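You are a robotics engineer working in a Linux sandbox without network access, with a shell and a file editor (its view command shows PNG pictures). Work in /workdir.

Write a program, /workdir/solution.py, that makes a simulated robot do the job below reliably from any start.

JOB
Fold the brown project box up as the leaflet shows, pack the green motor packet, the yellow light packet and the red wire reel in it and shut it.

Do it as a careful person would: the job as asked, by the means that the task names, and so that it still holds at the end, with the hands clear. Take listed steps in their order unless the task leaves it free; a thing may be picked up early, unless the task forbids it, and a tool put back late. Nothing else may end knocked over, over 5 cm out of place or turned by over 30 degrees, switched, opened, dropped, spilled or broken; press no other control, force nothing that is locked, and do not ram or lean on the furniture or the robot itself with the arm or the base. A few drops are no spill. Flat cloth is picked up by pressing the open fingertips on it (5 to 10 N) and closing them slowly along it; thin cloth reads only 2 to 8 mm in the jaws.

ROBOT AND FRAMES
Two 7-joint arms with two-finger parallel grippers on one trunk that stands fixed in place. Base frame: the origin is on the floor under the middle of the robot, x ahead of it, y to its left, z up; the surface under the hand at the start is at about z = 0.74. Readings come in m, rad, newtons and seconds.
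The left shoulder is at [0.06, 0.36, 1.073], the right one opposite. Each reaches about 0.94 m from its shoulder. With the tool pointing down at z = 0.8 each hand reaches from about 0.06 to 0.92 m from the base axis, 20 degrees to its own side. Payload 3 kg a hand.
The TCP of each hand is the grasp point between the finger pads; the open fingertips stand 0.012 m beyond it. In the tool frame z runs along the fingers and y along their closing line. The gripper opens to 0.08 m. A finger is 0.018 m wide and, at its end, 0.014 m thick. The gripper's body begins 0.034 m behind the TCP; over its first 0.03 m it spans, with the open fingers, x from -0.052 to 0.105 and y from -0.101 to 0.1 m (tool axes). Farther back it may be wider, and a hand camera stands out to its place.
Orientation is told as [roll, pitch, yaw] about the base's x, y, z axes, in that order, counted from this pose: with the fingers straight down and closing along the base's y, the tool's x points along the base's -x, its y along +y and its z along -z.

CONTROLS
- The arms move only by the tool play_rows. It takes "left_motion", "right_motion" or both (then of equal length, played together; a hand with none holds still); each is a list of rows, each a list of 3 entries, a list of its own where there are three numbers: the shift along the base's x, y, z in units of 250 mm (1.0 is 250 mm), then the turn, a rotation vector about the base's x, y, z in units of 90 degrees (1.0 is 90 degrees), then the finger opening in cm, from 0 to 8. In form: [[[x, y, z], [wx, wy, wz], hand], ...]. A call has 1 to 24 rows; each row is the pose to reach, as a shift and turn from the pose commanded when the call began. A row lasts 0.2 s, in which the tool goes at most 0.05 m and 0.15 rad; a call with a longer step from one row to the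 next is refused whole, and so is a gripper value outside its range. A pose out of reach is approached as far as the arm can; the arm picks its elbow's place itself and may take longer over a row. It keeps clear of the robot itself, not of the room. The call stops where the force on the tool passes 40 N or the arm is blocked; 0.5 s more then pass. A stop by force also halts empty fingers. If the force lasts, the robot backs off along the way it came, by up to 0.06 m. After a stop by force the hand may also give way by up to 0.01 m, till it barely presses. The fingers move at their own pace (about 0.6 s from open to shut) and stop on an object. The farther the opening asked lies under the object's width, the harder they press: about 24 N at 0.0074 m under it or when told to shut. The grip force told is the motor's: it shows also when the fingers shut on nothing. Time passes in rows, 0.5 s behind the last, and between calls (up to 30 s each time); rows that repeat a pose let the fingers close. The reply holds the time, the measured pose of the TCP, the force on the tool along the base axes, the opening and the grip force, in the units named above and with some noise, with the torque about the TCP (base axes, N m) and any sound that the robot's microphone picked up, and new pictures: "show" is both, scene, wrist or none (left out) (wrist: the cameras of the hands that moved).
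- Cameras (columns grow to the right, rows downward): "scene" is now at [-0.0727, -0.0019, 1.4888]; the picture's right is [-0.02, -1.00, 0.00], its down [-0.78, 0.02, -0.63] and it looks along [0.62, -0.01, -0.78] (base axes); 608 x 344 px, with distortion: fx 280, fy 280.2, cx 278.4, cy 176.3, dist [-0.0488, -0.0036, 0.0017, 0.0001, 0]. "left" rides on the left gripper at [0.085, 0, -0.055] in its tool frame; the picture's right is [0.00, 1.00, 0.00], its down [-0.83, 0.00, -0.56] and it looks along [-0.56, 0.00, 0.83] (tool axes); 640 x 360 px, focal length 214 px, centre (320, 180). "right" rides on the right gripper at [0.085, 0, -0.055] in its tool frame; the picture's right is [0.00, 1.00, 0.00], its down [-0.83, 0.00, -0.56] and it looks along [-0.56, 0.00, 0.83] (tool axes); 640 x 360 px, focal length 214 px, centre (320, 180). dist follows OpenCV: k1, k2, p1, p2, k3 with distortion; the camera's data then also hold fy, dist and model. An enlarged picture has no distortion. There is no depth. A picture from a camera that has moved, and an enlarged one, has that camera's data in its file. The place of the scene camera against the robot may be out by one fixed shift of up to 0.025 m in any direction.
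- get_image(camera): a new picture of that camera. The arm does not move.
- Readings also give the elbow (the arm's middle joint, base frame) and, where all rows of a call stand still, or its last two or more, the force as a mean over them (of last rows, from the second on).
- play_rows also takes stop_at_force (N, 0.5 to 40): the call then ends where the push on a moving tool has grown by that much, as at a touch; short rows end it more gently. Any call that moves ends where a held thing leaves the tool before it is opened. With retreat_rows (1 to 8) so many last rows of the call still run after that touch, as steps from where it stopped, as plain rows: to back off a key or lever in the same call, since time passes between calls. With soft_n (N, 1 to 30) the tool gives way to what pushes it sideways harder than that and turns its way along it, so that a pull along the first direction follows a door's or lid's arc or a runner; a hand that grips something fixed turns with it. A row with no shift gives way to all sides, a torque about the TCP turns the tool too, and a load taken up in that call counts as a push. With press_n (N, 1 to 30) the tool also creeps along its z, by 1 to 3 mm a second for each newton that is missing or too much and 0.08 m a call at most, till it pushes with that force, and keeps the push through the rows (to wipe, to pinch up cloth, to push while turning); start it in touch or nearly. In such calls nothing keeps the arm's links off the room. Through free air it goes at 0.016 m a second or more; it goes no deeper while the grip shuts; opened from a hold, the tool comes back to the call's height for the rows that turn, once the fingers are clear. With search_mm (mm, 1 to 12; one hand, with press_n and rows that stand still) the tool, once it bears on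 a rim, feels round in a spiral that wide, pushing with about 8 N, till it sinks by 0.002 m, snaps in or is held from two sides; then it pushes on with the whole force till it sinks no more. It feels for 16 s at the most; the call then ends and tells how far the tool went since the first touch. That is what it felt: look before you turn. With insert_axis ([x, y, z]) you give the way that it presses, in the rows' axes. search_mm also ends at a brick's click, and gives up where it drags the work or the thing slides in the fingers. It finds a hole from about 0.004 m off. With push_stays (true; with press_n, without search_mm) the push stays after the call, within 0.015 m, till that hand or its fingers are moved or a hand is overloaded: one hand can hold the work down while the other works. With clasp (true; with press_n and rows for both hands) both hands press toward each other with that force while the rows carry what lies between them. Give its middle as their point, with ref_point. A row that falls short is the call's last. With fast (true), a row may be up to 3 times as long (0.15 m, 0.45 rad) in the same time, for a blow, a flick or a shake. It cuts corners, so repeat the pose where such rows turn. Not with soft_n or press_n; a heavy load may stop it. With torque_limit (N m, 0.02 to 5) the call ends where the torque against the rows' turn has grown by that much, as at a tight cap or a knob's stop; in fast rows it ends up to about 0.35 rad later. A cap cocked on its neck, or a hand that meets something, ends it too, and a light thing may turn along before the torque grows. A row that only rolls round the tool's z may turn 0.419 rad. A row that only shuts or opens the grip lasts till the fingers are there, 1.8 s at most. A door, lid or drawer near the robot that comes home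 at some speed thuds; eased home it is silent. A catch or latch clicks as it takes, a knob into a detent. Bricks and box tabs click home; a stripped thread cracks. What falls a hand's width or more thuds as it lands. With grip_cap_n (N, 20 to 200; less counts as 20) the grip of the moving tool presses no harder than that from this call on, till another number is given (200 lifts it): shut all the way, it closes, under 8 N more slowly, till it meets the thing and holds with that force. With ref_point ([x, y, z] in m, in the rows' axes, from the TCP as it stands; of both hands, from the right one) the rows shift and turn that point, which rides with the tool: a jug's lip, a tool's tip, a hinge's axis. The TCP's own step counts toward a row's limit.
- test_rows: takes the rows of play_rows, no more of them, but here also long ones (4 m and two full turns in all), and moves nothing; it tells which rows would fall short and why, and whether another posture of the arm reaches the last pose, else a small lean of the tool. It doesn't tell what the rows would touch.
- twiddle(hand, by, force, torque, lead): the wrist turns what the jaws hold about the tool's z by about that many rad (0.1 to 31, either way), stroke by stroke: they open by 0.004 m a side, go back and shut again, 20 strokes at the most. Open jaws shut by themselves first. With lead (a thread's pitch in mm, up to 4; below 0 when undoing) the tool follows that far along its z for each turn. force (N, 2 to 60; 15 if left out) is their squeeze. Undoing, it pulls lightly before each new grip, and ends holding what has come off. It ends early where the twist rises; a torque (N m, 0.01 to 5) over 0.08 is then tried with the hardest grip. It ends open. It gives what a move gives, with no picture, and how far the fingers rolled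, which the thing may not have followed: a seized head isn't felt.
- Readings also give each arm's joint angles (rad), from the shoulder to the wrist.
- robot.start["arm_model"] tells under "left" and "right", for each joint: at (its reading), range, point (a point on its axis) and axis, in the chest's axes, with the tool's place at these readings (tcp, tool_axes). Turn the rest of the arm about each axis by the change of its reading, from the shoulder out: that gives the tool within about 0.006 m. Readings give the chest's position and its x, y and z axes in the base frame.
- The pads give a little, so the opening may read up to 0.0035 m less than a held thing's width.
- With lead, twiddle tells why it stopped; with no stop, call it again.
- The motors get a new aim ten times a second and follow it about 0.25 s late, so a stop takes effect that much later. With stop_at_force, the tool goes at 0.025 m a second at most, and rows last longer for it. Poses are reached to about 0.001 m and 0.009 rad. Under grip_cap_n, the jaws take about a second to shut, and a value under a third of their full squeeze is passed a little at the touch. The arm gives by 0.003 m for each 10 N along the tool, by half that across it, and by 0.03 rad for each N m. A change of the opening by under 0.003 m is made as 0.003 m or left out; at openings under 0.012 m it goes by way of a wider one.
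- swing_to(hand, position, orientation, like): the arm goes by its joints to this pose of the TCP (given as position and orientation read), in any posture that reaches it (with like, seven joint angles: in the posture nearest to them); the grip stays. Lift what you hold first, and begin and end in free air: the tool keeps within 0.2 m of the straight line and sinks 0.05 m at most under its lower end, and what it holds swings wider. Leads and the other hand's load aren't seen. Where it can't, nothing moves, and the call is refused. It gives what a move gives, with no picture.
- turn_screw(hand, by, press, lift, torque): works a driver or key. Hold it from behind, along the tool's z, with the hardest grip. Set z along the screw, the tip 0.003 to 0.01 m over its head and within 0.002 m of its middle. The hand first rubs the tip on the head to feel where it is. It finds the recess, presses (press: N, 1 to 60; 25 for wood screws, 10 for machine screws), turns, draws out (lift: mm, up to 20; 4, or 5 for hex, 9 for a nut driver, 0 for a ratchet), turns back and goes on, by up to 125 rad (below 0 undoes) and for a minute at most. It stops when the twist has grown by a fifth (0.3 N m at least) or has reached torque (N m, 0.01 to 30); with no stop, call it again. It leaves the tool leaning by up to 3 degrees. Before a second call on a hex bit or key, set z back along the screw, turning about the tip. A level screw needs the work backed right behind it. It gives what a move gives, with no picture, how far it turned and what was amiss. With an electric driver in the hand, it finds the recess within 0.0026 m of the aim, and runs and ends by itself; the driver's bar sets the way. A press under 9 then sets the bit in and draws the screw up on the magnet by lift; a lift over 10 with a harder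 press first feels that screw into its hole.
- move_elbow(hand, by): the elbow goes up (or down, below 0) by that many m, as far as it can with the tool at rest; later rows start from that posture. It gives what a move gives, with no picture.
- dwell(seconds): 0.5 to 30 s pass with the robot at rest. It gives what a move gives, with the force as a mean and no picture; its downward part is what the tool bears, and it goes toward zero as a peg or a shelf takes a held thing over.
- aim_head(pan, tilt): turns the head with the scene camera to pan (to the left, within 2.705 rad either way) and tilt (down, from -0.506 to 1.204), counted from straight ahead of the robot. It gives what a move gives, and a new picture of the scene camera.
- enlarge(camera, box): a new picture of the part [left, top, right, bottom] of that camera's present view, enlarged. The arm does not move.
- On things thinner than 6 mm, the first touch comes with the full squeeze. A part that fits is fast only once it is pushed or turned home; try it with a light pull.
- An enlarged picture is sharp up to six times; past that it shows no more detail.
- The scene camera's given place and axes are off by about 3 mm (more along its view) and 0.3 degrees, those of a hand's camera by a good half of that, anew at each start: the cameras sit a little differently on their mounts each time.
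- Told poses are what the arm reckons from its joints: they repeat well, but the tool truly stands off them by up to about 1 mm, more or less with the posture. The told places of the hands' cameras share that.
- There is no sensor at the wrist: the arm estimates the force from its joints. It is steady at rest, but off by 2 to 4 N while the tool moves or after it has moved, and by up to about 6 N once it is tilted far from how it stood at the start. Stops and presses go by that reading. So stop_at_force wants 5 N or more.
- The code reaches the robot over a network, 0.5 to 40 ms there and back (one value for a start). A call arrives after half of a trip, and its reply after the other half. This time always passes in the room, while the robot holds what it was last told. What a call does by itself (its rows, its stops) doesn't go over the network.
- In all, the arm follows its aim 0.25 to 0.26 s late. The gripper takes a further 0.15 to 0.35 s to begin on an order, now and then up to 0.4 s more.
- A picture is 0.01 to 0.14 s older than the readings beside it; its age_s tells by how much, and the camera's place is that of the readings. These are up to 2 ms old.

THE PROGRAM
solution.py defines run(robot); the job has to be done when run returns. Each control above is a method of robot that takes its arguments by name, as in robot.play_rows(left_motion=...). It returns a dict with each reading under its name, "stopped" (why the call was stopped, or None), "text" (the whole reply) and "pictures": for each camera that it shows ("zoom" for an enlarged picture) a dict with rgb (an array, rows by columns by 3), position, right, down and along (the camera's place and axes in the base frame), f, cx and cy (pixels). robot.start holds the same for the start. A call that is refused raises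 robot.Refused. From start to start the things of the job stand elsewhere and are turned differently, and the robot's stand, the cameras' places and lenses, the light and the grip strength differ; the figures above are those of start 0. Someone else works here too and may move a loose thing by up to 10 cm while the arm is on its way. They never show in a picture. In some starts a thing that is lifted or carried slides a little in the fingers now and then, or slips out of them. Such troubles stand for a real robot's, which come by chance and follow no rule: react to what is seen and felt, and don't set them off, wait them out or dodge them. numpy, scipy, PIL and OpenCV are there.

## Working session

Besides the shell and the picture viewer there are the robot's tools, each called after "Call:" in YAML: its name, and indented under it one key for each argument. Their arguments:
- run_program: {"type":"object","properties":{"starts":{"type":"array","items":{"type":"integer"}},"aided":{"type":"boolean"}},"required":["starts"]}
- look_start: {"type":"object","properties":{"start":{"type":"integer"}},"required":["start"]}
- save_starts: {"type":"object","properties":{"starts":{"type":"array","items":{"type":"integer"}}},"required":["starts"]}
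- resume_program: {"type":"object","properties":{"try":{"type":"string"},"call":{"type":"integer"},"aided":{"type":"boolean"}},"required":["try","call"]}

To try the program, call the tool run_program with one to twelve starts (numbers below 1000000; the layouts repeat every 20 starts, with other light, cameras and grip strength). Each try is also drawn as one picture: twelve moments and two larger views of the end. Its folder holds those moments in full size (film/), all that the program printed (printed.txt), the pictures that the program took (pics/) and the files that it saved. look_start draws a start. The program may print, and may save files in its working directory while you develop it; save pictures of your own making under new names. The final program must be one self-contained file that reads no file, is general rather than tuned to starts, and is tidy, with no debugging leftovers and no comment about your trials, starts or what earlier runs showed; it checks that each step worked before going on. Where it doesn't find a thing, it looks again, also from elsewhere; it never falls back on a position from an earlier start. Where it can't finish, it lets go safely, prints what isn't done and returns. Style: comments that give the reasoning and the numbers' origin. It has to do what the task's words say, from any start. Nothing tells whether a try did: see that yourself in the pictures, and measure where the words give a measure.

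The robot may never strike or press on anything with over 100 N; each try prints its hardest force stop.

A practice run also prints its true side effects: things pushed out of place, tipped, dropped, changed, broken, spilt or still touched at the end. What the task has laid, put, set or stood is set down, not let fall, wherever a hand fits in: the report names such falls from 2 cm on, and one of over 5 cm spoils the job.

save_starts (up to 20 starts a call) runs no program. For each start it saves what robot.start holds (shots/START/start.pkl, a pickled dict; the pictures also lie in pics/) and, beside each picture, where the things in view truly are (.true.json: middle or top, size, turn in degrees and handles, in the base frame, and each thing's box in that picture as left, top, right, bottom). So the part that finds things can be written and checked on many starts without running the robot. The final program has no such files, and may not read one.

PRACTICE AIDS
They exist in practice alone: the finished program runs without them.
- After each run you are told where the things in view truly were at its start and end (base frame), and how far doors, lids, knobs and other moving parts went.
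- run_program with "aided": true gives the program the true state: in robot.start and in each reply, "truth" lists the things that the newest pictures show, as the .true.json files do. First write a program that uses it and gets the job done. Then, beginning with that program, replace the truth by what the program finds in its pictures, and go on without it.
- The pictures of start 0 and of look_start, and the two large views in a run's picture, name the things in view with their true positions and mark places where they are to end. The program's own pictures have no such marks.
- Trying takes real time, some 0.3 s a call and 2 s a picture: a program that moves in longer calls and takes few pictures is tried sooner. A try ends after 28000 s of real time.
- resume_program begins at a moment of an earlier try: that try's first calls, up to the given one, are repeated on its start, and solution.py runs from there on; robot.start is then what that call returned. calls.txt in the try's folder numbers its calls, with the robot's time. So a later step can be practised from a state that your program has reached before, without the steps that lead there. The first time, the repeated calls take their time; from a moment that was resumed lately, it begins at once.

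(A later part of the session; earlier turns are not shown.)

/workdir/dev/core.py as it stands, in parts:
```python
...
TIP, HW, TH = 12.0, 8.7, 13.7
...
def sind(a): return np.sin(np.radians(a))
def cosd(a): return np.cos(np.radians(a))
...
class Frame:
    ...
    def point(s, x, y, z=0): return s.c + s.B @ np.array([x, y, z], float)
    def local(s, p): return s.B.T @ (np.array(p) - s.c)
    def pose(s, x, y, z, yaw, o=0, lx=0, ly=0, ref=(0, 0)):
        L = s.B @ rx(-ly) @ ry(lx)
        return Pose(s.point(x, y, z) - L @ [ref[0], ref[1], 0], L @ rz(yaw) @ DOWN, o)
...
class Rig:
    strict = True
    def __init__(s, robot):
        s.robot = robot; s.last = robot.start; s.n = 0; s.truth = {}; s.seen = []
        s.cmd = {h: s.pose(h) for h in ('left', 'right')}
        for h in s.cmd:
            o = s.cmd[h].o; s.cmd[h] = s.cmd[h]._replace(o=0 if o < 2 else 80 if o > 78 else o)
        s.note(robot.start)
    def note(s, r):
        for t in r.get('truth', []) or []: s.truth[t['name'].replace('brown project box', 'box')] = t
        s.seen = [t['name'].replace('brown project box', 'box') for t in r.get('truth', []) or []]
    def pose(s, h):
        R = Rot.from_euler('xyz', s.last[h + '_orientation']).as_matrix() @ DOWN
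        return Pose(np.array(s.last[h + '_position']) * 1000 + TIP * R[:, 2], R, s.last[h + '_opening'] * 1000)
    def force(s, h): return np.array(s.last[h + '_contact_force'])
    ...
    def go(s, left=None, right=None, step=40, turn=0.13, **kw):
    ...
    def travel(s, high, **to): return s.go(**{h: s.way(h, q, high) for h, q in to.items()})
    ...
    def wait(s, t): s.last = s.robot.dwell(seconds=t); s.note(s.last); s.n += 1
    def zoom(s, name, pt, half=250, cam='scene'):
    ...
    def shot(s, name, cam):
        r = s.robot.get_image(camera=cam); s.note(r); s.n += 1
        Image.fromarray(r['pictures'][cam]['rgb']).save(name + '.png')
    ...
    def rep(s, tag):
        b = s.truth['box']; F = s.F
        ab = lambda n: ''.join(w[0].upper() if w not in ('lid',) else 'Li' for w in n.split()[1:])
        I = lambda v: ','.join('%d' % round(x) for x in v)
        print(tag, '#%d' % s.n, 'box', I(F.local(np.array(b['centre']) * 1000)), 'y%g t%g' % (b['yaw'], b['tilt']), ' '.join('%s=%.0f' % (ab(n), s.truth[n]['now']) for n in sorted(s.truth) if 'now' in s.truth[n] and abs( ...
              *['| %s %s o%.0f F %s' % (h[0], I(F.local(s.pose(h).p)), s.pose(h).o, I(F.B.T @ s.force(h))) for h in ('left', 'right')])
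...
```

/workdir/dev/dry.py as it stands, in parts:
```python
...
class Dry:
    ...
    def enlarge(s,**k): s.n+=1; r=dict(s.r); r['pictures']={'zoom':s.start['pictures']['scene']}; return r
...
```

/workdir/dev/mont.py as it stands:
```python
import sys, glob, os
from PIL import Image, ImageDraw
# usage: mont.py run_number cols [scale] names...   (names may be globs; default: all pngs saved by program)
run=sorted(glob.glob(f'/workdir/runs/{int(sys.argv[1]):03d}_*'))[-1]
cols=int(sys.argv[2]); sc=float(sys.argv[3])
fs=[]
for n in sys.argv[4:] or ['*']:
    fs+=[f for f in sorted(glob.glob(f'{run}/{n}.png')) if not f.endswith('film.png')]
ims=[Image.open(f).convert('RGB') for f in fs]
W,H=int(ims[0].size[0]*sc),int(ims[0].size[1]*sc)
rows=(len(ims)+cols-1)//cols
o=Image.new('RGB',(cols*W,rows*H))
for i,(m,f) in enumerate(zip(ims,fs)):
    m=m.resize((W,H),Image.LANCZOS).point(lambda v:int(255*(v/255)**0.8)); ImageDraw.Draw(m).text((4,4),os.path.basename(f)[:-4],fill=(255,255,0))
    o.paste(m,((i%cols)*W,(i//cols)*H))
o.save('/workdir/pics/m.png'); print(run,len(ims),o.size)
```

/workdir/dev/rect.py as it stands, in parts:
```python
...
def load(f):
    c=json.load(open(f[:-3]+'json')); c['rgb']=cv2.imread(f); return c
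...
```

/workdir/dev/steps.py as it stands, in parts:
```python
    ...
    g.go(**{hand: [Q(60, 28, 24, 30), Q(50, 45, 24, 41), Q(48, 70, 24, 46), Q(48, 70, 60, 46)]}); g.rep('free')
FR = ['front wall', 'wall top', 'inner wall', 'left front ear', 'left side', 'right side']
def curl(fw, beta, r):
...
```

View /workdir/start0/pics/000_scene.png

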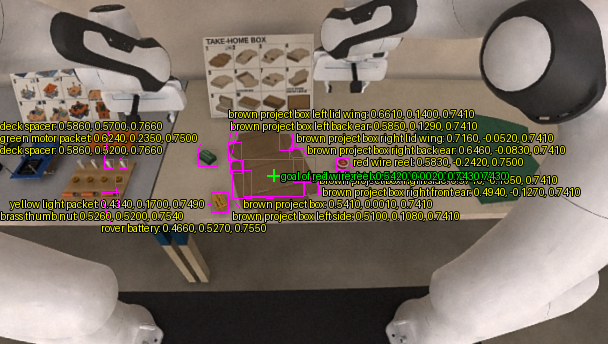

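```bash
cd /workdir; cat runs/041_start0/printed.txt; cat > dev/t3.py <<'EOF'
def tab(g):
    n = lambda k: g.truth['box ' + k]['now']
    d = lambda a: np.array([-cosd(a), sind(a)])
    a, b, c = n('front wall'), n('wall top'), n('inner wall')
    return np.array([-56.6, 1.5]) + 43 * d(a) + 6.9 * d(a + b) + 42.2 * d(a + b + c)
def tr(g, A, Q):
    for a in A:
        g.go(right=Q(*a))
        if 'DRY' in globals(): continue
        n = lambda k: g.truth['box ' + k]['now']
        print(a, g.F.local(g.pose('right').p), 'o%.1f g%.0f' % (g.pose('right').o, g.last['right_grip_force']), '| %.0f %.0f %.0f' % (n('front wall'), n('wall top'), n('inner wall')), tab(g), 'F', g.F.B.T @ g.force('right'), 't', g.truth['box']['tilt'])
def main(g):
    Q = lambda o, z, roll=0: g.F.pose(0, -58.6, z - o * sind(roll), 0, o, ly=-roll, ref=(0, -o / 2))
    g.go(right=[Q(*a) for a in ((40, 29, 16), (40, 23, 9), (37, 17, 3), (36, 10, 0), (32, 7, 0))])
    tr(g, ((26, 7), (21, 9), (16, 11), (12, 13), (8, 14), (8, 11), (8, 9), (8, 7), (8, 5), (8, 3), (8, 1), (13, 3), (16, 4)), Q)
    g.shot('w', 'right'); g.zoom('b2', g.F.point(0, -20, 30), 150); g.rep('end')
EOF
dev/mk t3
```

```text
  (36, 31, 16) 1,-40,27 | 90 98 18 93 90 91 | F 2,3,6 
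  (33, 27, 9) 0,-41,25 | 90 98 27 92 91 91 | F 3,4,3 
  (29, 23, 3) 0,-43,23 | 90 98 38 91 91 91 | F 1,3,5 
  (24, 18, 0) -1,-46,18 | 90 98 52 90 91 91 | F -1,5,6 
  (20, 15, 0) 0,-47,16 | 90 98 58 90 91 91 | F -3,4,8 
  (16, 14, 0) 0,-48,16 | 89 97 60 90 91 91 | F -4,6,11 
  (12, 14, 0) 0,-48,16 | 88 94 65 90 91 91 | F -2,8,10 
  (6, 14, 0) 0,-49,17 | 88 93 67 90 91 91 | F 0,13,9 
  (6, 14, 0) 0,-50,17 | 89 93 67 90 91 91 | F 0,13,8 
pinched #9 box 0,-1,1 y2 t0 FW=89 IW=67 LBE=-13 LFE=90 LS=91 RBE=-12 RFE=90 RS=91 WT=93 | l 2,81,7 o80 F -4,-2,18 | r 0,-50,17 o20 F 0,13,8
open #10 box 0,-1,1 y2 t0 FW=88 IW=58 LBE=-13 LFE=90 LS=90 RBE=-12 RFE=90 RS=91 WT=95 | l 2,81,7 o80 F -4,-1,18 | r 0,-54,13 o40 F -2,3,2
free #11 box 0,-1,1 y2 t0 IW=35 LBE=-13 LS=89 RBE=-12 RS=89 WT=57 | l 2,81,7 o80 F -4,0,19 | r 0,-154,119 o40 F -2,3,0
end #13 box 0,-1,1 y2 t0 IW=35 LBE=-13 LS=89 RBE=-12 RS=89 WT=57 | l 2,81,7 o80 F -4,0,19 | r 0,-154,119 o40 F -2,3,0
end 16; 
time 12
```

Call:
resume_program:
  try: "040_start0"
  call: 72
  aided: true

```text
start 0: the program ran to its end; ended at 197 s after 19 calls; force stops 0; side effects: none; picture: runs/044_start0/film.png
truly, at the start (base frame, m): brown project box middle [0.541, 0.001, 0.741], turned -74.0 degrees; green motor packet middle [0.624, 0.235, 0.75], turned -130.0 degrees; brown project box inside top [0.542, 0.002, 0.743], turned -74.0 degrees; yellow light packet middle [0.434, 0.17, 0.749], turned 28.0 degrees; red wire reel middle [0.583, -0.242, 0.75], turned 102.0 degrees; brown project box right back ear middle [0.646, -0.083, 0.741], turned to 0.0 degrees (shut 90.0, open 0.0); brown project box right side middle [0.571, -0.105, 0.741], turned to 0.0 degrees (shut 90.0, open 0.0); deck spacer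 middle [0.586, 0.52, 0.766], turned 90.0 degrees; brass thumb nut middle [0.526, 0.52, 0.754], turned 90.0 degrees; brown project box right lid wing middle [0.716, -0.052, 0.741], turned to 0.0 degrees (shut 90.0, open 0.0); brown project box left back ear middle [0.585, 0.129, 0.741], turned to 0.0 degrees (shut 90.0, open 0.0); brown project box right front ear middle [0.494, -0.127, 0.741], turned to -0.0 degrees (shut 90.0, open 0.0); rover battery middle [0.466, 0.527, 0.755], turned -90.0 degrees; brown project box left lid wing middle [0.661, 0.14, 0.741], turned to 0.0 degrees (shut 90.0, open 0.0); brown project box left side middle [0.51, 0.108, 0.741], turned to 0.0 degrees (shut 90.0, open 0.0); deck spacer middle [0.586, 0.57, 0.766], turned 90.0 degrees
truly, at the end (base frame, m): brown project box middle [0.529, -0.032, 0.741], turned 2.0 degrees; brown project box inside top [0.529, -0.031, 0.743], turned 2.0 degrees; yellow light packet middle [0.433, 0.274, 0.749], turned 0.0 degrees; red wire reel middle [0.584, -0.258, 0.75], turned 102.0 degrees; brown project box front wall middle [0.531, -0.089, 0.763], turned to 89.6 degrees (shut 90.0, open 0.0); brown project box inner wall middle [0.531, -0.081, 0.766], turned to 106.6 degrees (shut 90.0, open 0.0); brown project box wall top middle [0.531, -0.086, 0.786], turned to 70.3 degrees (shut 90.0, open 0.0); brown project box left front ear middle [0.469, -0.088, 0.763], turned to 89.6 degrees (shut 90.0, open 0.0); brown project box right front ear middle [0.594, -0.084, 0.764], turned to 89.5 degrees (shut 90.0, open 0.0); brown project box lid flap middle [0.522, 0.187, 0.742], turned to 0.0 degrees (shut 90.0, open 0.0); brown project box left side middle [0.44, -0.035, 0.763], turned to 89.9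 degrees (shut 90.0, open 0.0); brown project box right side middle [0.619, -0.029, 0.763], turned to 88.6 degrees (shut 90.0, open 0.0); brown project box lid middle [0.524, 0.119, 0.742], turned to 0.4 degrees (shut 90.0, open 0.0); brown project box back wall middle [0.527, 0.046, 0.741], turned to 0.0 degrees (shut 90.0, open 0.0); brown project box right lid wing middle [0.624, 0.125, 0.742], turned to 0.3 degrees (shut 90.0, open 0.0); brown project box left lid wing middle [0.424, 0.118, 0.742], turned to 0.4 degrees (shut 90.0, open 0.0)
truly, parts that move: brown project box right back ear turns from 90 (shut) to 0 (open) degrees: 0 at the start, -12 to 0 on the way, -12 at the end; brown project box right side turns from 90 (shut) to 0 (open) degrees: 0 at the start, 0 to 90.6 on the way, 88.6 at the end; brown project box right lid wing turns from 90 (shut) to 0 (open) degrees: 0 at the start, 0 to 0.3 on the way, 0.3 at the end; brown project box left back ear turns from 90 (shut) to 0 (open) degrees: 0 at the start, -13.4 to 0 on the way, -13.4 at the end; brown project box right front ear turns from 90 (shut) to 0 (open) degrees: -0 at the start, -0 to 93.7 on the way, 89.5 at the end; brown project box left lid wing turns from 90 (shut) to 0 (open) degrees: 0 at the start, 0 to 0.4 on the way, 0.4 at the end; brown project box left side turns from 90 (shut) to 0 (open) degrees: 0 at the start, 0 to 90.6 on the way, 89.9 at the end; brown project box wall top turns from 90 (shut) to 0 (open) degrees: 97.6 at the start, 70.2 to 98.1 on the way, 70.3 at the end
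lost
lost
(26, 7) [ -0.5 -45.4   6.4] o25.5 g4 | 89 98 59 [-33.    5.2] F [0.5 2.3 2.1] t 1
(21, 9) [ -0.5 -48.2   9. ] o24.3 g11 | 88 96 62 [-34.2   5.1] F [-0.   2.1  0.6] t 1
(16, 11) [ -0.2 -50.7  11.3] o20.1 g14 | 88 85 79 [-38.3   5.1] F [-0.2  0.4  1.1] t 3
(12, 13) [ -0.6 -52.1  13.3] o16.2 g15 | 89 76 93 [-42.1   5. ] F [-0.3  1.3  1.6] t 4
(8, 14) [ -0.3 -54.7  14.2] o11.4 g12 | 90 71 105 [-47.4   4.7] F [-0.5 -0.2  0.9] t 3
(8, 11) [ -0.3 -54.5  10.7] o11.4 g11 | 90 71 105 [-47.5   4.7] F [-0.2  2.6  1.5] t 2
(8, 9) [  0.  -54.3   9.6] o11.4 g11 | 90 71 105 [-47.5   4.7] F [0.6 2.  2.6] t 2
(8, 7) [  0.3 -54.3   7.4] o11.4 g12 | 90 71 105 [-47.5   4.7] F [1.5 1.7 3.7] t 1
(8, 5) [  0.2 -54.4   5.8] o11.4 g12 | 90 71 106 [-47.5   4.7] F [-0.2  1.4  3.4] t 0
(8, 3) [  0.1 -54.4   5.3] o11.4 g12 | 90 71 106 [-47.5   4.7] F [-0.6  0.4  6.5] t 0
(8, 1) [  0.1 -54.4   5.3] o11.4 g11 | 90 71 106 [-47.5   4.7] F [-2.3 -0.7 11.8] t 0
(13, 3) [ -0.4 -51.9   3.1] o13.2 g0 | 90 70 107 [-47.9   4.8] F [-1.7  0.9  2.7] t 0
(16, 4) [ -0.2 -51.    4.2] o16.2 g0 | 90 70 107 [-47.8   4.7] F [-0.4  1.3  1.8] t 0
end #19 box 0,0,1 y2 t0 FW=90 IW=107 LFE=90 LS=90 RFE=90 RS=89 WT=70 | l 7,203,89 o80 F -1,2,0 | r 0,-51,4 o16 F 0,1,2
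```

```bash
cd /workdir; python3 dev/mont.py 44 1 1.6 w b2
```

```text
/workdir/runs/044_start0 2 (1024, 1152)
```

View /workdir/pics/m.png

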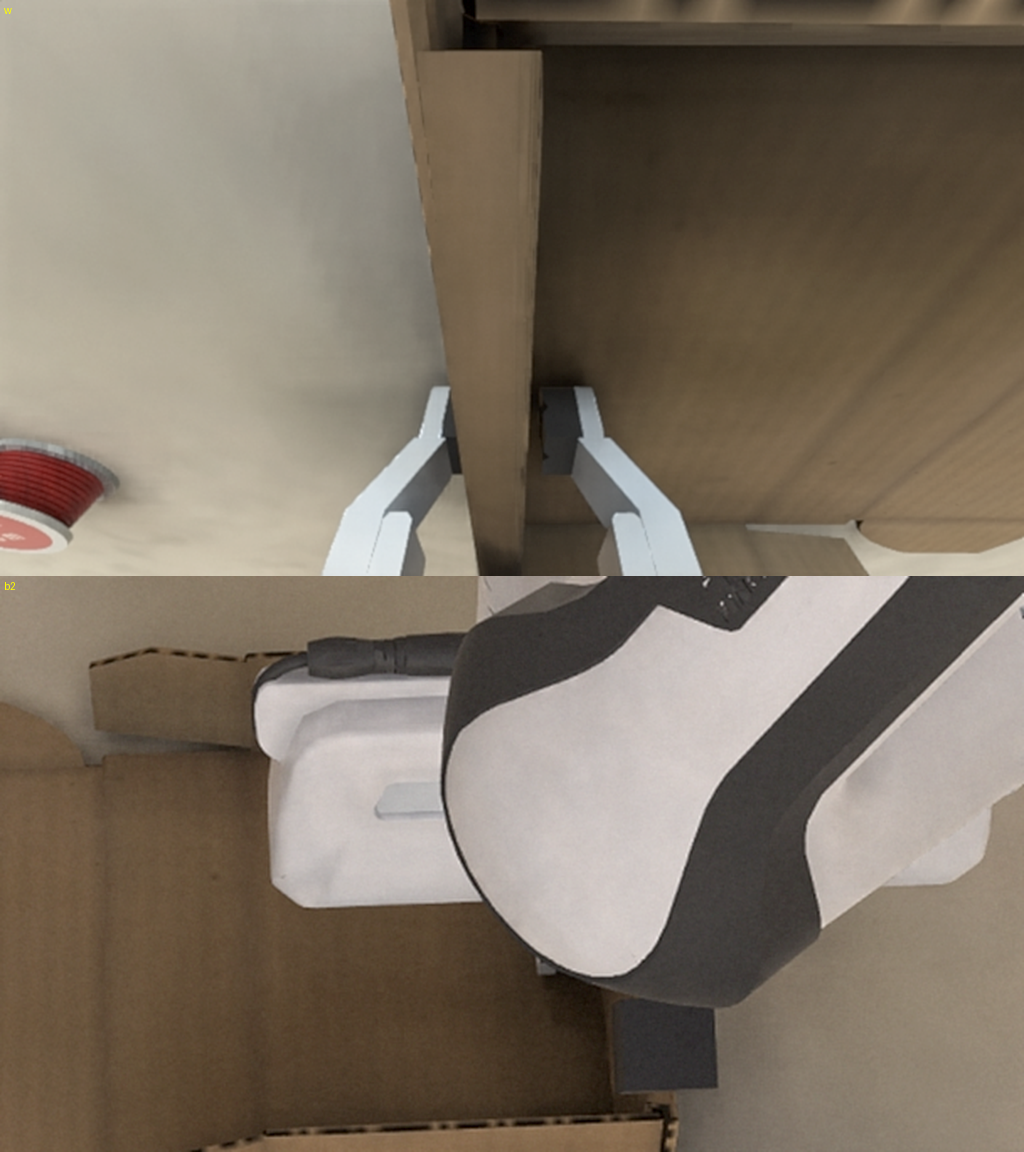

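```bash
cd /workdir; tail -8 runs/044_start0/calls.txt | cut -c1-150; python3 - <<'EOF'
import re
s=open('/workdir/dev/t3.py').read()
s=s[:s.index('def main')]+'''def main(g):
    print(g.last['text'][:1500])
    Q = lambda o, z, lx=0: g.F.pose(0, -58.6, z, 0, o, lx=lx, ref=(HW, -o / 2))
    tr(g, ((16, 4, 4), (16, 4, 8), (16, 4, 11), (16, 4, 14), (16, 4, 17), (16, 4, 20), (12, 4, 20), (6, 4, 20), (6, 4, 22)), Q)
    print(g.last['text'][:1500])
    tr(g, ((16, 5, 14), (24, 8, 0)), Q)
    g.go(right=[g.F.pose(0, -53, 8, 0, 30)] * 2 + [g.F.pose(0, -53, 70, 0, 30)]); g.wait(2)
    g.shot('w', 'right'); g.rep('end')
'''
open('/workdir/dev/t3.py','w').write(s)
EOF
dev/mk t3
```

```text
84 192.5 s play_rows
85 193.2 s play_rows
86 193.9 s play_rows
87 195.5 s play_rows
88 196.7 s play_rows
89 196.7 s get_image
90 196.9 s get_image
91 196.9 s enlarge
time_s: 0.0
left_position: [0.5447, 0.3234, 0.9964]
left_orientation: [0.0, 0.0, 0.0]
left_contact_force: [0.0, 0.0, 0.0]
left_ft_torque: [0.0, 0.0, 0.0]
left_opening: 0.0801
left_grip_force: 0.0
left_joint angles: [0.037, -0.086, 0.04, 2.377, 0.003, 0.85, 0.073]
left_elbow: [0.115, 0.355, 1.3949]
right_position: [0.6498, -0.2134, 1.0122]
right_orientation: [0.0, 0.0, 0.002]
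right_contact_force: [0.0, 0.0, 0.0]
right_ft_torque: [0.0, 0.0, 0.0]
right_opening: 0.0801
right_grip_force: 0.1
right_joint angles: [0.166, 0.234, 0.082, 1.92, -0.023, 0.99, 0.258]
right_elbow: [0.2101, -0.328, 1.3611]
chest position: [-0.0001, 0.0001, 1.0728]
chest axes: [[1.0, 0.0004, 0.0], [-0.0004, 1.0, 0.0], [0.0, 0.0, 1.0]]
head pan, tilt: [-0.021, 0.895]

end 14; 
time 11
```

Call:
resume_program:
  try: "044_start0"
  call: 88
  aided: true

```text
start 0: the program ran to its end; ended at 211 s after 14 calls; force stops 0; side effects: none; picture: runs/045_start0/film.png
truly, at the start (base frame, m): brown project box middle [0.541, 0.001, 0.741], turned -74.0 degrees; green motor packet middle [0.624, 0.235, 0.75], turned -130.0 degrees; brown project box inside top [0.542, 0.002, 0.743], turned -74.0 degrees; yellow light packet middle [0.434, 0.17, 0.749], turned 28.0 degrees; red wire reel middle [0.583, -0.242, 0.75], turned 102.0 degrees; brown project box right back ear middle [0.646, -0.083, 0.741], turned to 0.0 degrees (shut 90.0, open 0.0); brown project box right side middle [0.571, -0.105, 0.741], turned to 0.0 degrees (shut 90.0, open 0.0); deck spacer middle [0.586, 0.52, 0.766], turned 90.0 degrees; brass thumb nut middle [0.526, 0.52, 0.754], turned 90.0 degrees; brown project box right lid wing middle [0.716, -0.052, 0.741], turned to 0.0 degrees (shut 90.0, open 0.0); brown project box left back ear middle [0.585, 0.129, 0.741], turned to 0.0 degrees (shut 90.0, open 0.0); brown project box right front ear middle [0.494, -0.127, 0.741], turned to -0.0 degrees (shut 90.0, open 0.0); rover battery middle [0.466, 0.527, 0.755], turned -90.0 degrees; brown project box left lid wing middle [0.661, 0.14, 0.741], turned to 0.0 degrees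 (shut 90.0, open 0.0); brown project box left side middle [0.51, 0.108, 0.741], turned to 0.0 degrees (shut 90.0, open 0.0); deck spacer middle [0.586, 0.57, 0.766], turned 90.0 degrees
truly, at the end (base frame, m): brown project box middle [0.536, -0.03, 0.742], turned 1.0 degrees; green motor packet middle [0.644, 0.264, 0.75], turned -180.0 degrees; brown project box inside top [0.536, -0.029, 0.743], turned 1.0 degrees; yellow light packet middle [0.433, 0.274, 0.749], turned 0.0 degrees; red wire reel middle [0.584, -0.258, 0.75], turned 102.0 degrees; brown project box wall top middle [0.537, -0.084, 0.786], turned to 70.1 degrees (shut 90.0, open 0.0); brown project box inner wall middle [0.537, -0.08, 0.766], turned to 107.8 degrees (shut 90.0, open 0.0); brown project box front wall middle [0.537, -0.087, 0.763], turned to 89.7 degrees (shut 90.0, open 0.0); brown project box left front ear middle [0.475, -0.085, 0.763], turned to 89.6 degrees (shut 90.0, open 0.0); brown project box right front ear middle [0.599, -0.083, 0.764], turned to 89.6 degrees (shut 90.0, open 0.0); brown project box lid flap middle [0.532, 0.189, 0.742], turned to 0.0 degrees (shut 90.0, open 0.0); brown project box lid middle [0.534, 0.121, 0.742], turned to 0.0 degrees (shut 90.0, open 0.0); brown project box left side middle [0.447, -0.032, 0.763], turned to 89.8 degrees (shut 90.0, open 0.0); brown project box right side middle [0.625, -0.029, 0.763], turned to 88.6 degrees (shut 90.0, open 0.0); brown project box left lid wing middle [0.434, 0.122, 0.742], turned to 0.4 degrees (shut 90.0, open 0.0); brown project box right lid wing middle [0.633, 0.125, 0.742], turned to 0.3 degrees (shut 90.0, open 0.0)
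truly, parts that move: brown project box right back ear turns from 90 (shut) to 0 (open) degrees: 0 at the start, -12 to 0 on the way, -12 at the end; brown project box right side turns from 90 (shut) to 0 (open) degrees: 0 at the start, 0 to 90.6 on the way, 88.6 at the end; brown project box right lid wing turns from 90 (shut) to 0 (open) degrees: 0 at the start, 0 to 0.3 on the way, 0.3 at the end; brown project box left back ear turns from 90 (shut) to 0 (open) degrees: 0 at the start, -13.4 to 0 on the way, -13.4 at the end; brown project box right front ear turns from 90 (shut) to 0 (open) degrees: -0 at the start, -0 to 93.7 on the way, 89.6 at the end; brown project box left lid wing turns from 90 (shut) to 0 (open) degrees: 0 at the start, 0 to 0.4 on the way, 0.4 at the end; brown project box left side turns from 90 (shut) to 0 (open) degrees: 0 at the start, 0 to 90.6 on the way, 89.8 at the end; brown project box wall top turns from 90 (shut) to 0 (open) degrees: 97.6 at the start, 70.1 to 98.1 on the way, 70.1 at the end

left_elbow: [0.2529, 0.4469, 1.3221]
right_position: [0.5305, -0.083, 0.7564]
right_orientation: [0.003, 0.0, 0.035]
right_contact_force: [-0.4, 1.3, 1.8]
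right_ft_torque: [-0.07, -0.08, 0.04]
right_opening: 0.0162
right_grip_force: 0.1
right_joint angles: [0.346, 0.592, 0.161, 2.187, -0.232, 0.377, 0.66]
right_elbow: [0.285, -0.2651, 1.29]
right joints allow a turn about the tool's z of: [2.269, -4.887]
chest position: [-0.0001, 0.0001, 1.0728]
chest axes: [[1.0, 0.0, 0.0], [0.0, 1.0, 0.0], [0.0, 0.0, 1.0]]
head pan, tilt: [-0.021, 0.895]
(16, 4, 4) [ -8.1 -50.6   4.1] o16.2 g0 | 90 70 106 [-47.8   4.8] F [-0.6  1.1  1.8] t 0
(16, 4, 8) [ -7.9 -50.8   4.6] o16.2 g0 | 90 70 106 [-47.8   4.8] F [-0.9  2.   1.4] t 0
(16, 4, 11) [ -8.4 -49.9   5.3] o16.2 g0 | 90 70 106 [-47.7   4.8] F [-0.9  2.1  2.2] t 0
(16, 4, 14) [ -8.4 -50.    6.9] o16.2 g0 | 90 70 106 [-47.6   4.8] F [-2.4  2.3  3.2] t 0
(16, 4, 17) [ -8.3 -49.3   7.9] o16.2 g0 | 90 71 106 [-47.5   4.7] F [-2.1  0.9  8. ] t 0
(16, 4, 20) [ -7.2 -49.8   9.5] o16.2 g0 | 90 71 105 [-47.5   4.7] F [-2.   2.6  5.4] t 0
(12, 4, 20) [ -7.1 -51.    9.8] o11.7 g7 | 90 71 105 [-47.5   4.7] F [-2.1  3.9  4.8] t 1
(6, 4, 20) [ -6.6 -55.    9.9] o10.2 g13 | 90 70 108 [-48.6   4.7] F [-1.5  3.1  9.2] t 0
(6, 4, 22) [ -5.9 -54.3  11. ] o10.2 g12 | 90 70 108 [-48.8   4.7] F [-0.7  0.  10.4] t 1
time_s: 204.4
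left_position: [0.528, 0.1767, 0.8395]
left_orientation: [0.005, -0.488, -1.539]
left_contact_force: [-1.2, 1.6, -1.1]
left_ft_torque: [-0.23, -0.03, 0.14]
left_opening: 0.0801
left_grip_force: 0.0
left_joint angles: [-0.754, 0.536, 0.99, 2.477, 0.152, 0.257, -1.541]
left_elbow: [0.2529, 0.4469, 1.3221]
right_position: [0.5292, -0.0863, 0.7623]
right_orientation: [0.0, 0.355, 0.039]
right_contact_force: [-0.7, 0.0, 10.4]
right_ft_torque: [0.18, -1.01, 0.04]
right_opening: 0.0102
right_grip_force: 12.4
right_joint angles: [0.199, 0.682, 0.295, 1.953, -0.054, 0.855, 0.466]
right_elbow: [0.311, -0.285, 1.2691]
right joints allow a turn about the tool's z of: [2.269, -4.712]
chest position: [-0.0003, 0.0002, 1.0728]
chest axes: [[1.0, 0.0, 0.0002], [0.0, 1.0, -0.0001], [-0.0002, 0.0001, 1.0]]
head pan, tilt: [-0.021, 0.895]
(16, 5, 14) [ -7.9 -50.6   6.9] o16.2 g0 | 90 70 108 [-48.6   4.7] F [-1.2  1.8  2. ] t 0
(24, 8, 0) [ -8.5 -46.6   7.5] o24.3 g0 | 90 70 108 [-48.6   4.7] F [ 0.5  1.1 -0.4] t 0
end #14 box 7,2,2 y1 t0 FW=90 IW=108 LFE=90 LS=90 RFE=90 RS=89 WT=70 | l 6,203,89 o80 F 0,0,-2 | r 0,-53,69 o30 F 2,3,0
```

```bash
cd /workdir; python3 - <<'EOF'
s=open('/workdir/dev/t3.py').read()
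s=s[:s.index('def main')]+'''def main(g):
    g.travel(830, right=g.F.pose(48, -25, 50, -90, 80, ly=15))
    g.shot('w0', 'right')
    r = g.robot.enlarge(camera='right', box=[200, 60, 440, 195]); Image.fromarray(r['pictures']['zoom']['rgb']).save('w1.png')
    g.travel(830, right=g.F.pose(0, -25, 20, -90, 80, ly=15))
    g.shot('w2', 'right')
    g.rep('end')
'''
open('/workdir/dev/t3.py','w').write(s)
EOF
dev/mk t3; tail -3 runs/045_start0/calls.txt; python3 -c "
import json
for t in json.load(open('/workdir/shots/0/pics/000_scene.true.json'))['things']:
    if 'box' in t['name']: print(t)
" | cut -c1-330
```

```text
[!1 lim -1.00 right7] [!4 lim -1.00 right7] end 4; 
time 6
100 208.5 s play_rows
101 211.0 s dwell
102 211.1 s get_image
{'name': 'brown project box', 'centre': [0.541, 0.001, 0.741], 'size': [0.178, 0.113, 0.003], 'yaw': -74.0, 'tilt': 0, 'foot_top_z': [0.74, 0.743], 'box': [243, 159, 303, 196]}
{'name': 'brown project box inside', 'top': [0.542, 0.002, 0.743], 'size': [0.151, 0.076], 'yaw': -74.0}
{'name': 'brown project box right back ear', 'centre': [0.646, -0.083, 0.741], 'handles': [[0.662, -0.074, 0.741]], 'moves': 'turns', 'axis': [0.28, -0.96, 0.0], 'pivot': [0.622, -0.091, 0.741], 'now': 0.0, 'shut_open': [90.0, 0.0], 'box': [289, 148, 303, 159]}
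{'name': 'brown project box right side', 'centre': [0.571, -0.105, 0.741], 'moves': 'turns', 'axis': [-0.96, -0.28, 0.0], 'pivot': [0.565, -0.084, 0.741], 'now': 0.0, 'shut_open': [90.0, 0.0], 'box': [293, 157, 315, 182]}
{'name': 'brown project box right lid wing', 'centre': [0.716, -0.052, 0.741], 'handles': [[0.729, -0.061, 0.741]], 'moves': 'turns', 'axis': [-0.96, -0.28, 0.0], 'pivot': [0.709, -0.038, 0.741], 'now': 0.0, 'shut_open': [90.0, 0.0], 'box': [279, 133, 292, 150]}
{'name': 'brown project box left back ear', 'centre': [0.585, 0.129, 0.741], 'handles': [[0.604, 0.125, 0.741]], 'moves': 'turns', 'axis': [0.28, -0.96, 0.0], 'pivot': [0.561, 0.123, 0.741], 'now': 0.0, 'shut_open': [90.0, 0.0], 'box': [230, 160, 242, 173]}
{'name': 'brown project box right front ear', 'centre': [0.494, -0.127, 0.741], 'handles': [[0.473, -0.129, 0.741]], 'moves': 'turns', 'axis': [-0.28, 0.96, 0.0], 'pivot': [0.52, -0.12, 0.741], 'now': -0.0, 'shut_open': [90.0, 0.0], 'box': [304, 178, 318, 195]}
{'name': 'brown project box left lid wing', 'centre': [0.661, 0.14, 0.741], 'handles': [[0.667, 0.154, 0.741]], 'moves': 'turns', 'axis': [0.96, 0.28, 0.0], 'pivot': [0.663, 0.124, 0.741], 'now': 0.0, 'shut_open': [90.0, 0.0], 'box': [228, 142, 241, 160]}
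{'name': 'brown project box left side', 'centre': [0.51, 0.108, 0.741], 'moves': 'turns', 'axis': [0.96, 0.28, 0.0], 'pivot': [0.516, 0.087, 0.741], 'now': 0.0, 'shut_open': [90.0, 0.0], 'box': [232, 170, 251, 198]}
```

View /workdir/runs/045_start0/w.png

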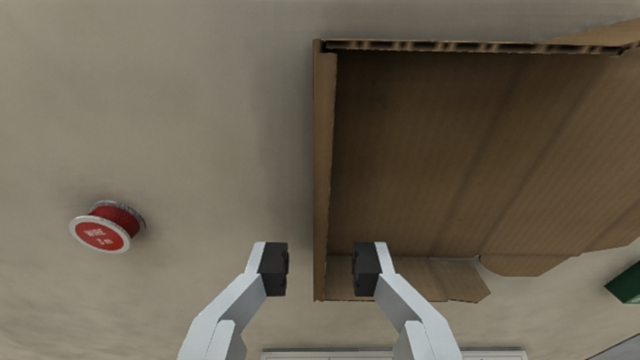

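```bash
cd /workdir; python3 - <<'EOF'
s=open('/workdir/dev/t3.py').read()
s=s[:s.index('def main')]+'''def main(g):
    g.travel(830, left=g.F.pose(0, 330, 150, -90, 80))
    g.travel(830, right=g.F.pose(50, -5, 25, 0, 0, ly=25))
    g.shot('w0', 'right')
    r = g.robot.enlarge(camera='right', box=[120, 20, 400, 200]); Image.fromarray(r['pictures']['zoom']['rgb']).save('w1.png')
    g.travel(830, right=g.F.pose(0, -140, 30, 0, 0, ly=-25))
    g.shot('w2', 'right')
    g.rep('end')
'''
open('/workdir/dev/t3.py','w').write(s)
EOF
dev/mk t3
```

```text
end 5; 
time 10
```

Call:
resume_program:
  try: "045_start0"
  call: 101
  aided: true

```text
start 0: the program ran to its end; ended at 219 s after 6 calls; force stops 0; side effects: none; picture: runs/046_start0/film.png
truly, at the start (base frame, m): brown project box middle [0.541, 0.001, 0.741], turned -74.0 degrees; green motor packet middle [0.624, 0.235, 0.75], turned -130.0 degrees; brown project box inside top [0.542, 0.002, 0.743], turned -74.0 degrees; yellow light packet middle [0.434, 0.17, 0.749], turned 28.0 degrees; red wire reel middle [0.583, -0.242, 0.75], turned 102.0 degrees; brown project box right back ear middle [0.646, -0.083, 0.741], turned to 0.0 degrees (shut 90.0, open 0.0); brown project box right side middle [0.571, -0.105, 0.741], turned to 0.0 degrees (shut 90.0, open 0.0); deck spacer middle [0.586, 0.52, 0.766], turned 90.0 degrees; brass thumb nut middle [0.526, 0.52, 0.754], turned 90.0 degrees; brown project box right lid wing middle [0.716, -0.052, 0.741], turned to 0.0 degrees (shut 90.0, open 0.0); brown project box left back ear middle [0.585, 0.129, 0.741], turned to 0.0 degrees (shut 90.0, open 0.0); brown project box right front ear middle [0.494, -0.127, 0.741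], turned to -0.0 degrees (shut 90.0, open 0.0); rover battery middle [0.466, 0.527, 0.755], turned -90.0 degrees; brown project box left lid wing middle [0.661, 0.14, 0.741], turned to 0.0 degrees (shut 90.0, open 0.0); brown project box left side middle [0.51, 0.108, 0.741], turned to 0.0 degrees (shut 90.0, open 0.0); deck spacer middle [0.586, 0.57, 0.766], turned 90.0 degrees
truly, at the end (base frame, m): brown project box middle [0.536, -0.03, 0.742], turned 1.0 degrees; green motor packet middle [0.644, 0.264, 0.75], turned -180.0 degrees; brown project box inside top [0.536, -0.029, 0.743], turned 1.0 degrees; yellow light packet middle [0.433, 0.274, 0.749], turned 0.0 degrees; red wire reel middle [0.584, -0.258, 0.75], turned 102.0 degrees; brown project box front wall middle [0.537, -0.087, 0.763], turned to 89.7 degrees (shut 90.0, open 0.0); brown project box wall top middle [0.537, -0.084, 0.786], turned to 70.1 degrees (shut 90.0, open 0.0); brown project box inner wall middle [0.537, -0.08, 0.766], turned to 107.8 degrees (shut 90.0, open 0.0); brown project box right front ear middle [0.599, -0.083, 0.764], turned to 89.6 degrees (shut 90.0, open 0.0); brown project box right side middle [0.625, -0.029, 0.763], turned to 88.6 degrees (shut 90.0, open 0.0); brown project box left side middle [0.447, -0.032, 0.763], turned to 89.8 degrees (shut 90.0, open 0.0); brown project box lid flap middle [0.532, 0.189, 0.742], turned to 0.0 degrees (shut 90.0, open 0.0); brown project box back wall middle [0.535, 0.048, 0.742], turned to -0.0 degrees (shut 90.0, open 0.0); brown project box right back ear middle [0.629, 0.048, 0.763], turned to -11.9 degrees (shut 90.0, open 0.0); brown project box left back ear middle [0.44, 0.045, 0.763], turned to -13.4 degrees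 (shut 90.0, open 0.0); brown project box lid middle [0.534, 0.121, 0.742], turned to 0.0 degrees (shut 90.0, open 0.0)
truly, parts that move: brown project box right back ear turns from 90 (shut) to 0 (open) degrees: 0 at the start, -11.9 to 0 on the way, -11.9 at the end; brown project box right side turns from 90 (shut) to 0 (open) degrees: 0 at the start, 0 to 88.6 on the way, 88.6 at the end; brown project box right lid wing turns from 90 (shut) to 0 (open) degrees: 0 at the start, 0 to 0.3 on the way, 0.3 at the end; brown project box left back ear turns from 90 (shut) to 0 (open) degrees: 0 at the start, -13.4 to 0 on the way, -13.4 at the end; brown project box right front ear turns from 90 (shut) to 0 (open) degrees: -0 at the start, -0 to 89.6 on the way, 89.6 at the end; brown project box left lid wing turns from 90 (shut) to 0 (open) degrees: 0 at the start, 0 to 0.4 on the way, 0.4 at the end; brown project box left side turns from 90 (shut) to 0 (open) degrees: 0 at the start, 0 to 89.9 on the way, 89.8 at the end; brown project box front wall turns from 90 (shut) to 0 (open) degrees: 89.6 at the start, 89.5 to 89.7 on the way, 89.7 at the end
end #5 box 0,0,2 y1 t0 FW=90 IW=108 LBE=-13 LS=90 RBE=-12 RFE=90 RS=89 WT=70 | l 0,331,151 o80 F -1,2,-3 | r 0,-140,30 o0 F 0,0,1
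```

```bash
cd /workdir; python3 - <<'EOF'
from PIL import Image
import numpy as np
ims=[Image.open(f'runs/046_start0/{n}.png').convert('RGB').resize((900,506)) for n in ('w0','w1','w2')]
o=Image.new('RGB',(900,1518))
for i,m in enumerate(ims): o.paste(m.point(lambda v:int(255*(v/255)**0.55)),(0,506*i))
o.save('pics/m.png')
EOF
```

```text
(no output)
```

View /workdir/pics/m.png

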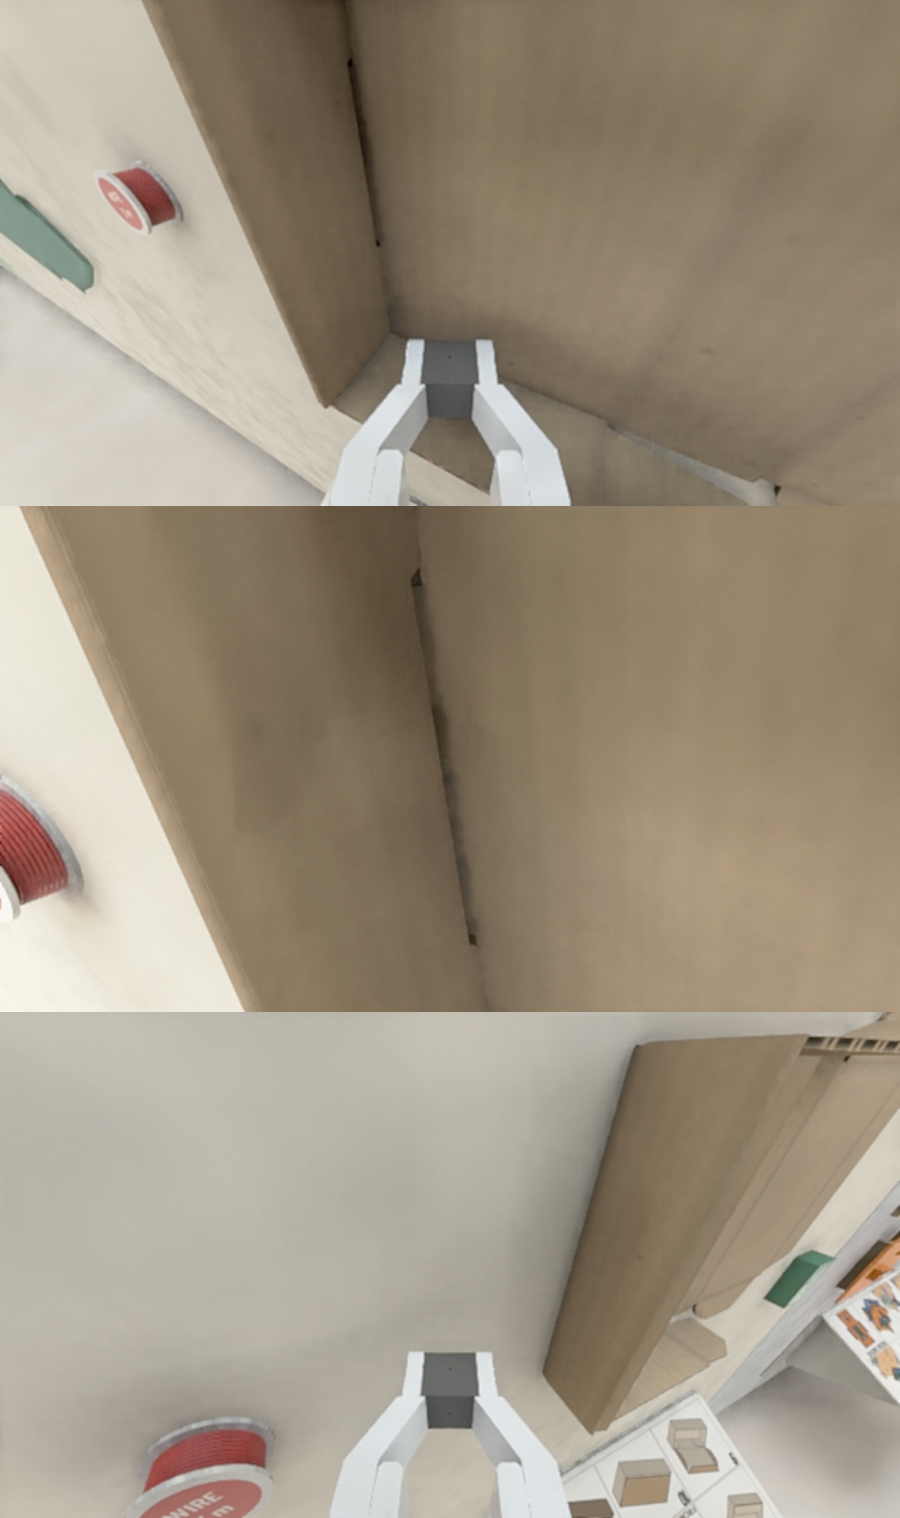

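```bash
cd /workdir; python3 - <<'EOF'
s=open('/workdir/dev/core.py').read()
s=s.replace("""    def note(s, r):
""","""    def note(s, r):
        for l in r.get('text', '').split('\\n'):
            if l and not l.startswith(('left', 'right', 'time_s', 'chest', 'head pan', 'truth', 'stopped')) and l[:25] not in s.heard: print('  >>', l[:160]); s.heard.add(l[:25]) if 'sound' not in l and 'heard' not in l else 0
""").replace("    strict = True\n","    strict = True; heard = set()\n")
open('/workdir/dev/core.py','w').write(s)
s=open('/workdir/dev/t3.py').read()
s=s[:s.index('def main')]+'''def main(g):
    Q = lambda o, z, roll=0: g.F.pose(0, -58.6, z - o * sind(roll), 0, o, ly=-roll, ref=(0, -o / 2))
    g.go(right=[Q(*a) for a in ((40, 29, 16), (40, 23, 9), (37, 17, 3), (36, 10, 0), (32, 7, 0), (26, 7), (26, 7), (21, 9), (21, 9), (16, 11), (16, 11), (12, 13), (12, 13))])
    tr(g, ((8, 14), (0, 14), (0, 10), (0, 6), (0, 3), (0, 0), (0, -2), (0, -4), (0, 3)), Q)
    print([k for k in g.last if not k.startswith(('left', 'right'))])
    P = lambda y, z, o: g.F.pose(0, y, z, 0, o)
    tr(g, ((-53, 6, 30), (-53, 25, 30), (-53, 60, 30), (-53, 60, 0), (-53, 52, 0), (-53, 49, 0), (-53, 47, 0), (-53, 45, 0), (-53, 43, 0), (-53, 41, 0), (-53, 39, 0), (-53, 38, 0), (-53, 60, 0)), P)
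    g.rep('end')
'''
open('/workdir/dev/t3.py','w').write(s)
EOF
dev/mk t3
```

```text
[!!8 tip -2.0 r0] [!!9 tip -4.0 r0] ['stopped', 'text', 'time_s', 'chest position', 'chest axes', 'head pan, tilt', 'pictures', 'arm_model', 'truth']
end 23; 
time 20
```

Call:
resume_program:
  try: "040_start0"
  call: 72
  aided: true

```text
start 0: the program ran to its end; ended at 202 s after 23 calls; force stops 0; side effects: none; picture: runs/047_start0/film.png
truly, at the start (base frame, m): brown project box middle [0.541, 0.001, 0.741], turned -74.0 degrees; green motor packet middle [0.624, 0.235, 0.75], turned -130.0 degrees; brown project box inside top [0.542, 0.002, 0.743], turned -74.0 degrees; yellow light packet middle [0.434, 0.17, 0.749], turned 28.0 degrees; red wire reel middle [0.583, -0.242, 0.75], turned 102.0 degrees; brown project box right back ear middle [0.646, -0.083, 0.741], turned to 0.0 degrees (shut 90.0, open 0.0); brown project box right side middle [0.571, -0.105, 0.741], turned to 0.0 degrees (shut 90.0, open 0.0); deck spacer middle [0.586, 0.52, 0.766], turned 90.0 degrees; brass thumb nut middle [0.526, 0.52, 0.754], turned 90.0 degrees; brown project box right lid wing middle [0.716, -0.052, 0.741], turned to 0.0 degrees (shut 90.0, open 0.0); brown project box left back ear middle [0.585, 0.129, 0.741], turned to 0.0 degrees (shut 90.0, open 0.0); brown project box right front ear middle [0.494, -0.127, 0.741], turned to -0.0 degrees (shut 90.0, open 0.0); rover battery middle [0.466, 0.527, 0.755], turned -90.0 degrees; brown project box left lid wing middle [0.661, 0.14, 0.741], turned to 0.0 degrees (shut 90.0, open 0.0); brown project box left side middle [0.51, 0.108, 0.741], turned to 0.0 degrees (shut 90.0, open 0.0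); deck spacer middle [0.586, 0.57, 0.766], turned 90.0 degrees
truly, at the end (base frame, m): brown project box middle [0.529, -0.035, 0.742], turned 2.0 degrees; green motor packet middle [0.644, 0.264, 0.75], turned -180.0 degrees; brown project box inside top [0.529, -0.034, 0.743], turned 2.0 degrees; yellow light packet middle [0.433, 0.274, 0.749], turned 0.0 degrees; red wire reel middle [0.584, -0.258, 0.75], turned 102.0 degrees; brown project box wall top middle [0.531, -0.089, 0.785], turned to 87.9 degrees (shut 90.0, open 0.0); brown project box inner wall middle [0.531, -0.085, 0.764], turned to 91.1 degrees (shut 90.0, open 0.0); brown project box front wall middle [0.531, -0.092, 0.763], turned to 89.3 degrees (shut 90.0, open 0.0); brown project box left front ear middle [0.469, -0.091, 0.763], turned to 89.5 degrees (shut 90.0, open 0.0); brown project box right front ear middle [0.593, -0.087, 0.763], turned to 89.5 degrees (shut 90.0, open 0.0); brown project box lid flap middle [0.522, 0.184, 0.742], turned to 0.0 degrees (shut 90.0, open 0.0); brown project box left side middle [0.44, -0.038, 0.763], turned to 89.9 degrees (shut 90.0, open 0.0); brown project box right side middle [0.618, -0.033, 0.763], turned to 89.8 degrees (shut 90.0, open 0.0); brown project box lid middle [0.525, 0.116, 0.742], turned to 0.1 degrees (shut 90.0, open 0.0); brown project box back wall middle [0.527, 0.043, 0.742], turned to -0.1 degrees (shut 90.0, open 0.0); brown project box right lid wing middle [0.624, 0.121, 0.742], turned to 0.3 degrees (shut 90.0, open 0.0)
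truly, parts that move: brown project box right back ear turns from 90 (shut) to 0 (open) degrees: 0 at the start, -12 to 0 on the way, -12 at the end; brown project box right side turns from 90 (shut) to 0 (open) degrees: 0 at the start, 0 to 90.5 on the way, 89.8 at the end; brown project box right lid wing turns from 90 (shut) to 0 (open) degrees: 0 at the start, 0 to 0.3 on the way, 0.3 at the end; brown project box left back ear turns from 90 (shut) to 0 (open) degrees: 0 at the start, -13.4 to 0 on the way, -13.4 at the end; brown project box right front ear turns from 90 (shut) to 0 (open) degrees: -0 at the start, -0 to 93.7 on the way, 89.5 at the end; brown project box left lid wing turns from 90 (shut) to 0 (open) degrees: 0 at the start, 0 to 0.4 on the way, 0.4 at the end; brown project box left side turns from 90 (shut) to 0 (open) degrees: 0 at the start, 0 to 90.5 on the way, 89.9 at the end; brown project box wall top turns from 90 (shut) to 0 (open) degrees: 97.6 at the start, 72 to 98.1 on the way, 87.9 at the end
(8, 14) [ -0.9 -54.8  13.4] o9.3 g11 | 90 72 108 [-50.2   4.4] F [0.7 2.4 1.6] t 0
(0, 14) [ -0.5 -58.7  12.9] o9.0 g24 | 90 72 108 [-50.2   4.4] F [1.  0.8 1.2] t 0
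(0, 10) [ -0.5 -58.7   8.8] o9.0 g24 | 90 72 108 [-50.2   4.4] F [-0.   1.6  0.1] t 0
(0, 6) [ -0.2 -58.7   5.5] o9.0 g24 | 90 72 108 [-50.2   4.4] F [0.8 1.2 6.2] t 0
(0, 3) [ -0.1 -58.7   5.5] o9.0 g24 | 90 73 108 [-50.2   4.4] F [-1.1  0.1 11.9] t 0
(0, 0) [  0.1 -58.6   5.4] o9.0 g24 | 90 73 107 [-50.2   4.3] F [-1.9 -1.4 18.5] t 0
(0, -2) [  0.2 -58.6   5.3] o9.0 g24 | 90 74 107 [-50.1   4.2] F [-3.4 -2.3 21.5] t 0
(0, -4) [  0.1 -58.5   5.1] o9.0 g24 | 90 77 103 [-50.2   3.9] F [-4.4 -3.3 25.9] t 0
(0, 3) [  0.1 -58.5   5.1] o9.0 g24 | 90 78 103 [-50.2   3.8] F [1.6 1.8 8.7] t 0
['stopped', 'text', 'time_s', 'chest position', 'chest axes', 'head pan, tilt', 'truth', 'pictures']
(-53, 6, 30) [ -0.5 -53.2   4.9] o30.0 g0 | 90 78 101 [-49.1   3.8] F [-1.9  2.2  1.6] t 0
(-53, 25, 30) [ -0.8 -53.7  23.7] o30.0 g0 | 90 78 101 [-49.1   3.8] F [-0.4  1.2 -0.1] t 0
(-53, 60, 30) [ -1.1 -53.7  59. ] o30.0 g0 | 90 78 101 [-49.1   3.8] F [-0.5 -0.6  0.4] t 0
(-53, 60, 0) [ -1.2 -53.5  59.2] o0.0 g18 | 90 78 101 [-49.1   3.8] F [-0.3 -0.4  0.8] t 0
(-53, 52, 0) [ -1.  -53.4  51.1] o0.0 g18 | 90 78 101 [-49.1   3.8] F [-1.4  2.7  0.4] t 0
(-53, 49, 0) [ -1.  -53.5  48.3] o0.0 g18 | 90 78 101 [-49.1   3.8] F [-1.2  2.7  1. ] t 0
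(-53, 47, 0) [ -0.7 -53.1  47.4] o0.0 g18 | 89 80 98 [-49.    3.5] F [-1.6  1.7  3.7] t 0
  >> heard: click, click
CLICK
(-53, 45, 0) [ -0.7 -53.   47.1] o0.0 g18 | 89 81 98 [-49.    3.5] F [-2.9  1.   7.1] t 0
(-53, 43, 0) [ -0.6 -52.4  46.6] o0.0 g18 | 90 81 98 [-49.    3.4] F [-3.8  0.  11.5] t 0
(-53, 41, 0) [ -0.6 -52.1  46.3] o0.0 g18 | 90 83 96 [-49.    3.1] F [-5.   0.4 15.7] t 0
(-53, 39, 0) [ -0.5 -51.9  46.1] o0.0 g18 | 91 86 93 [-49.    2.7] F [-6.7 -0.6 19.4] t 0
(-53, 38, 0) [ -0.5 -51.9  46. ] o0.0 g18 | 91 88 91 [-49.    2.5] F [-7.5 -1.1 21.5] t 0
(-53, 60, 0) [ -0.8 -52.9  58.6] o0.0 g18 | 89 88 91 [-49.    2.7] F [-0.7  1.8  0.4] t 0
end #23 box 0,-3,2 y2 t0 FW=89 IW=91 LBE=-13 LFE=90 LS=90 RFE=90 RS=90 WT=88 | l 7,203,89 o80 F -1,1,-2 | r -1,-53,59 o0 F -1,2,0
```

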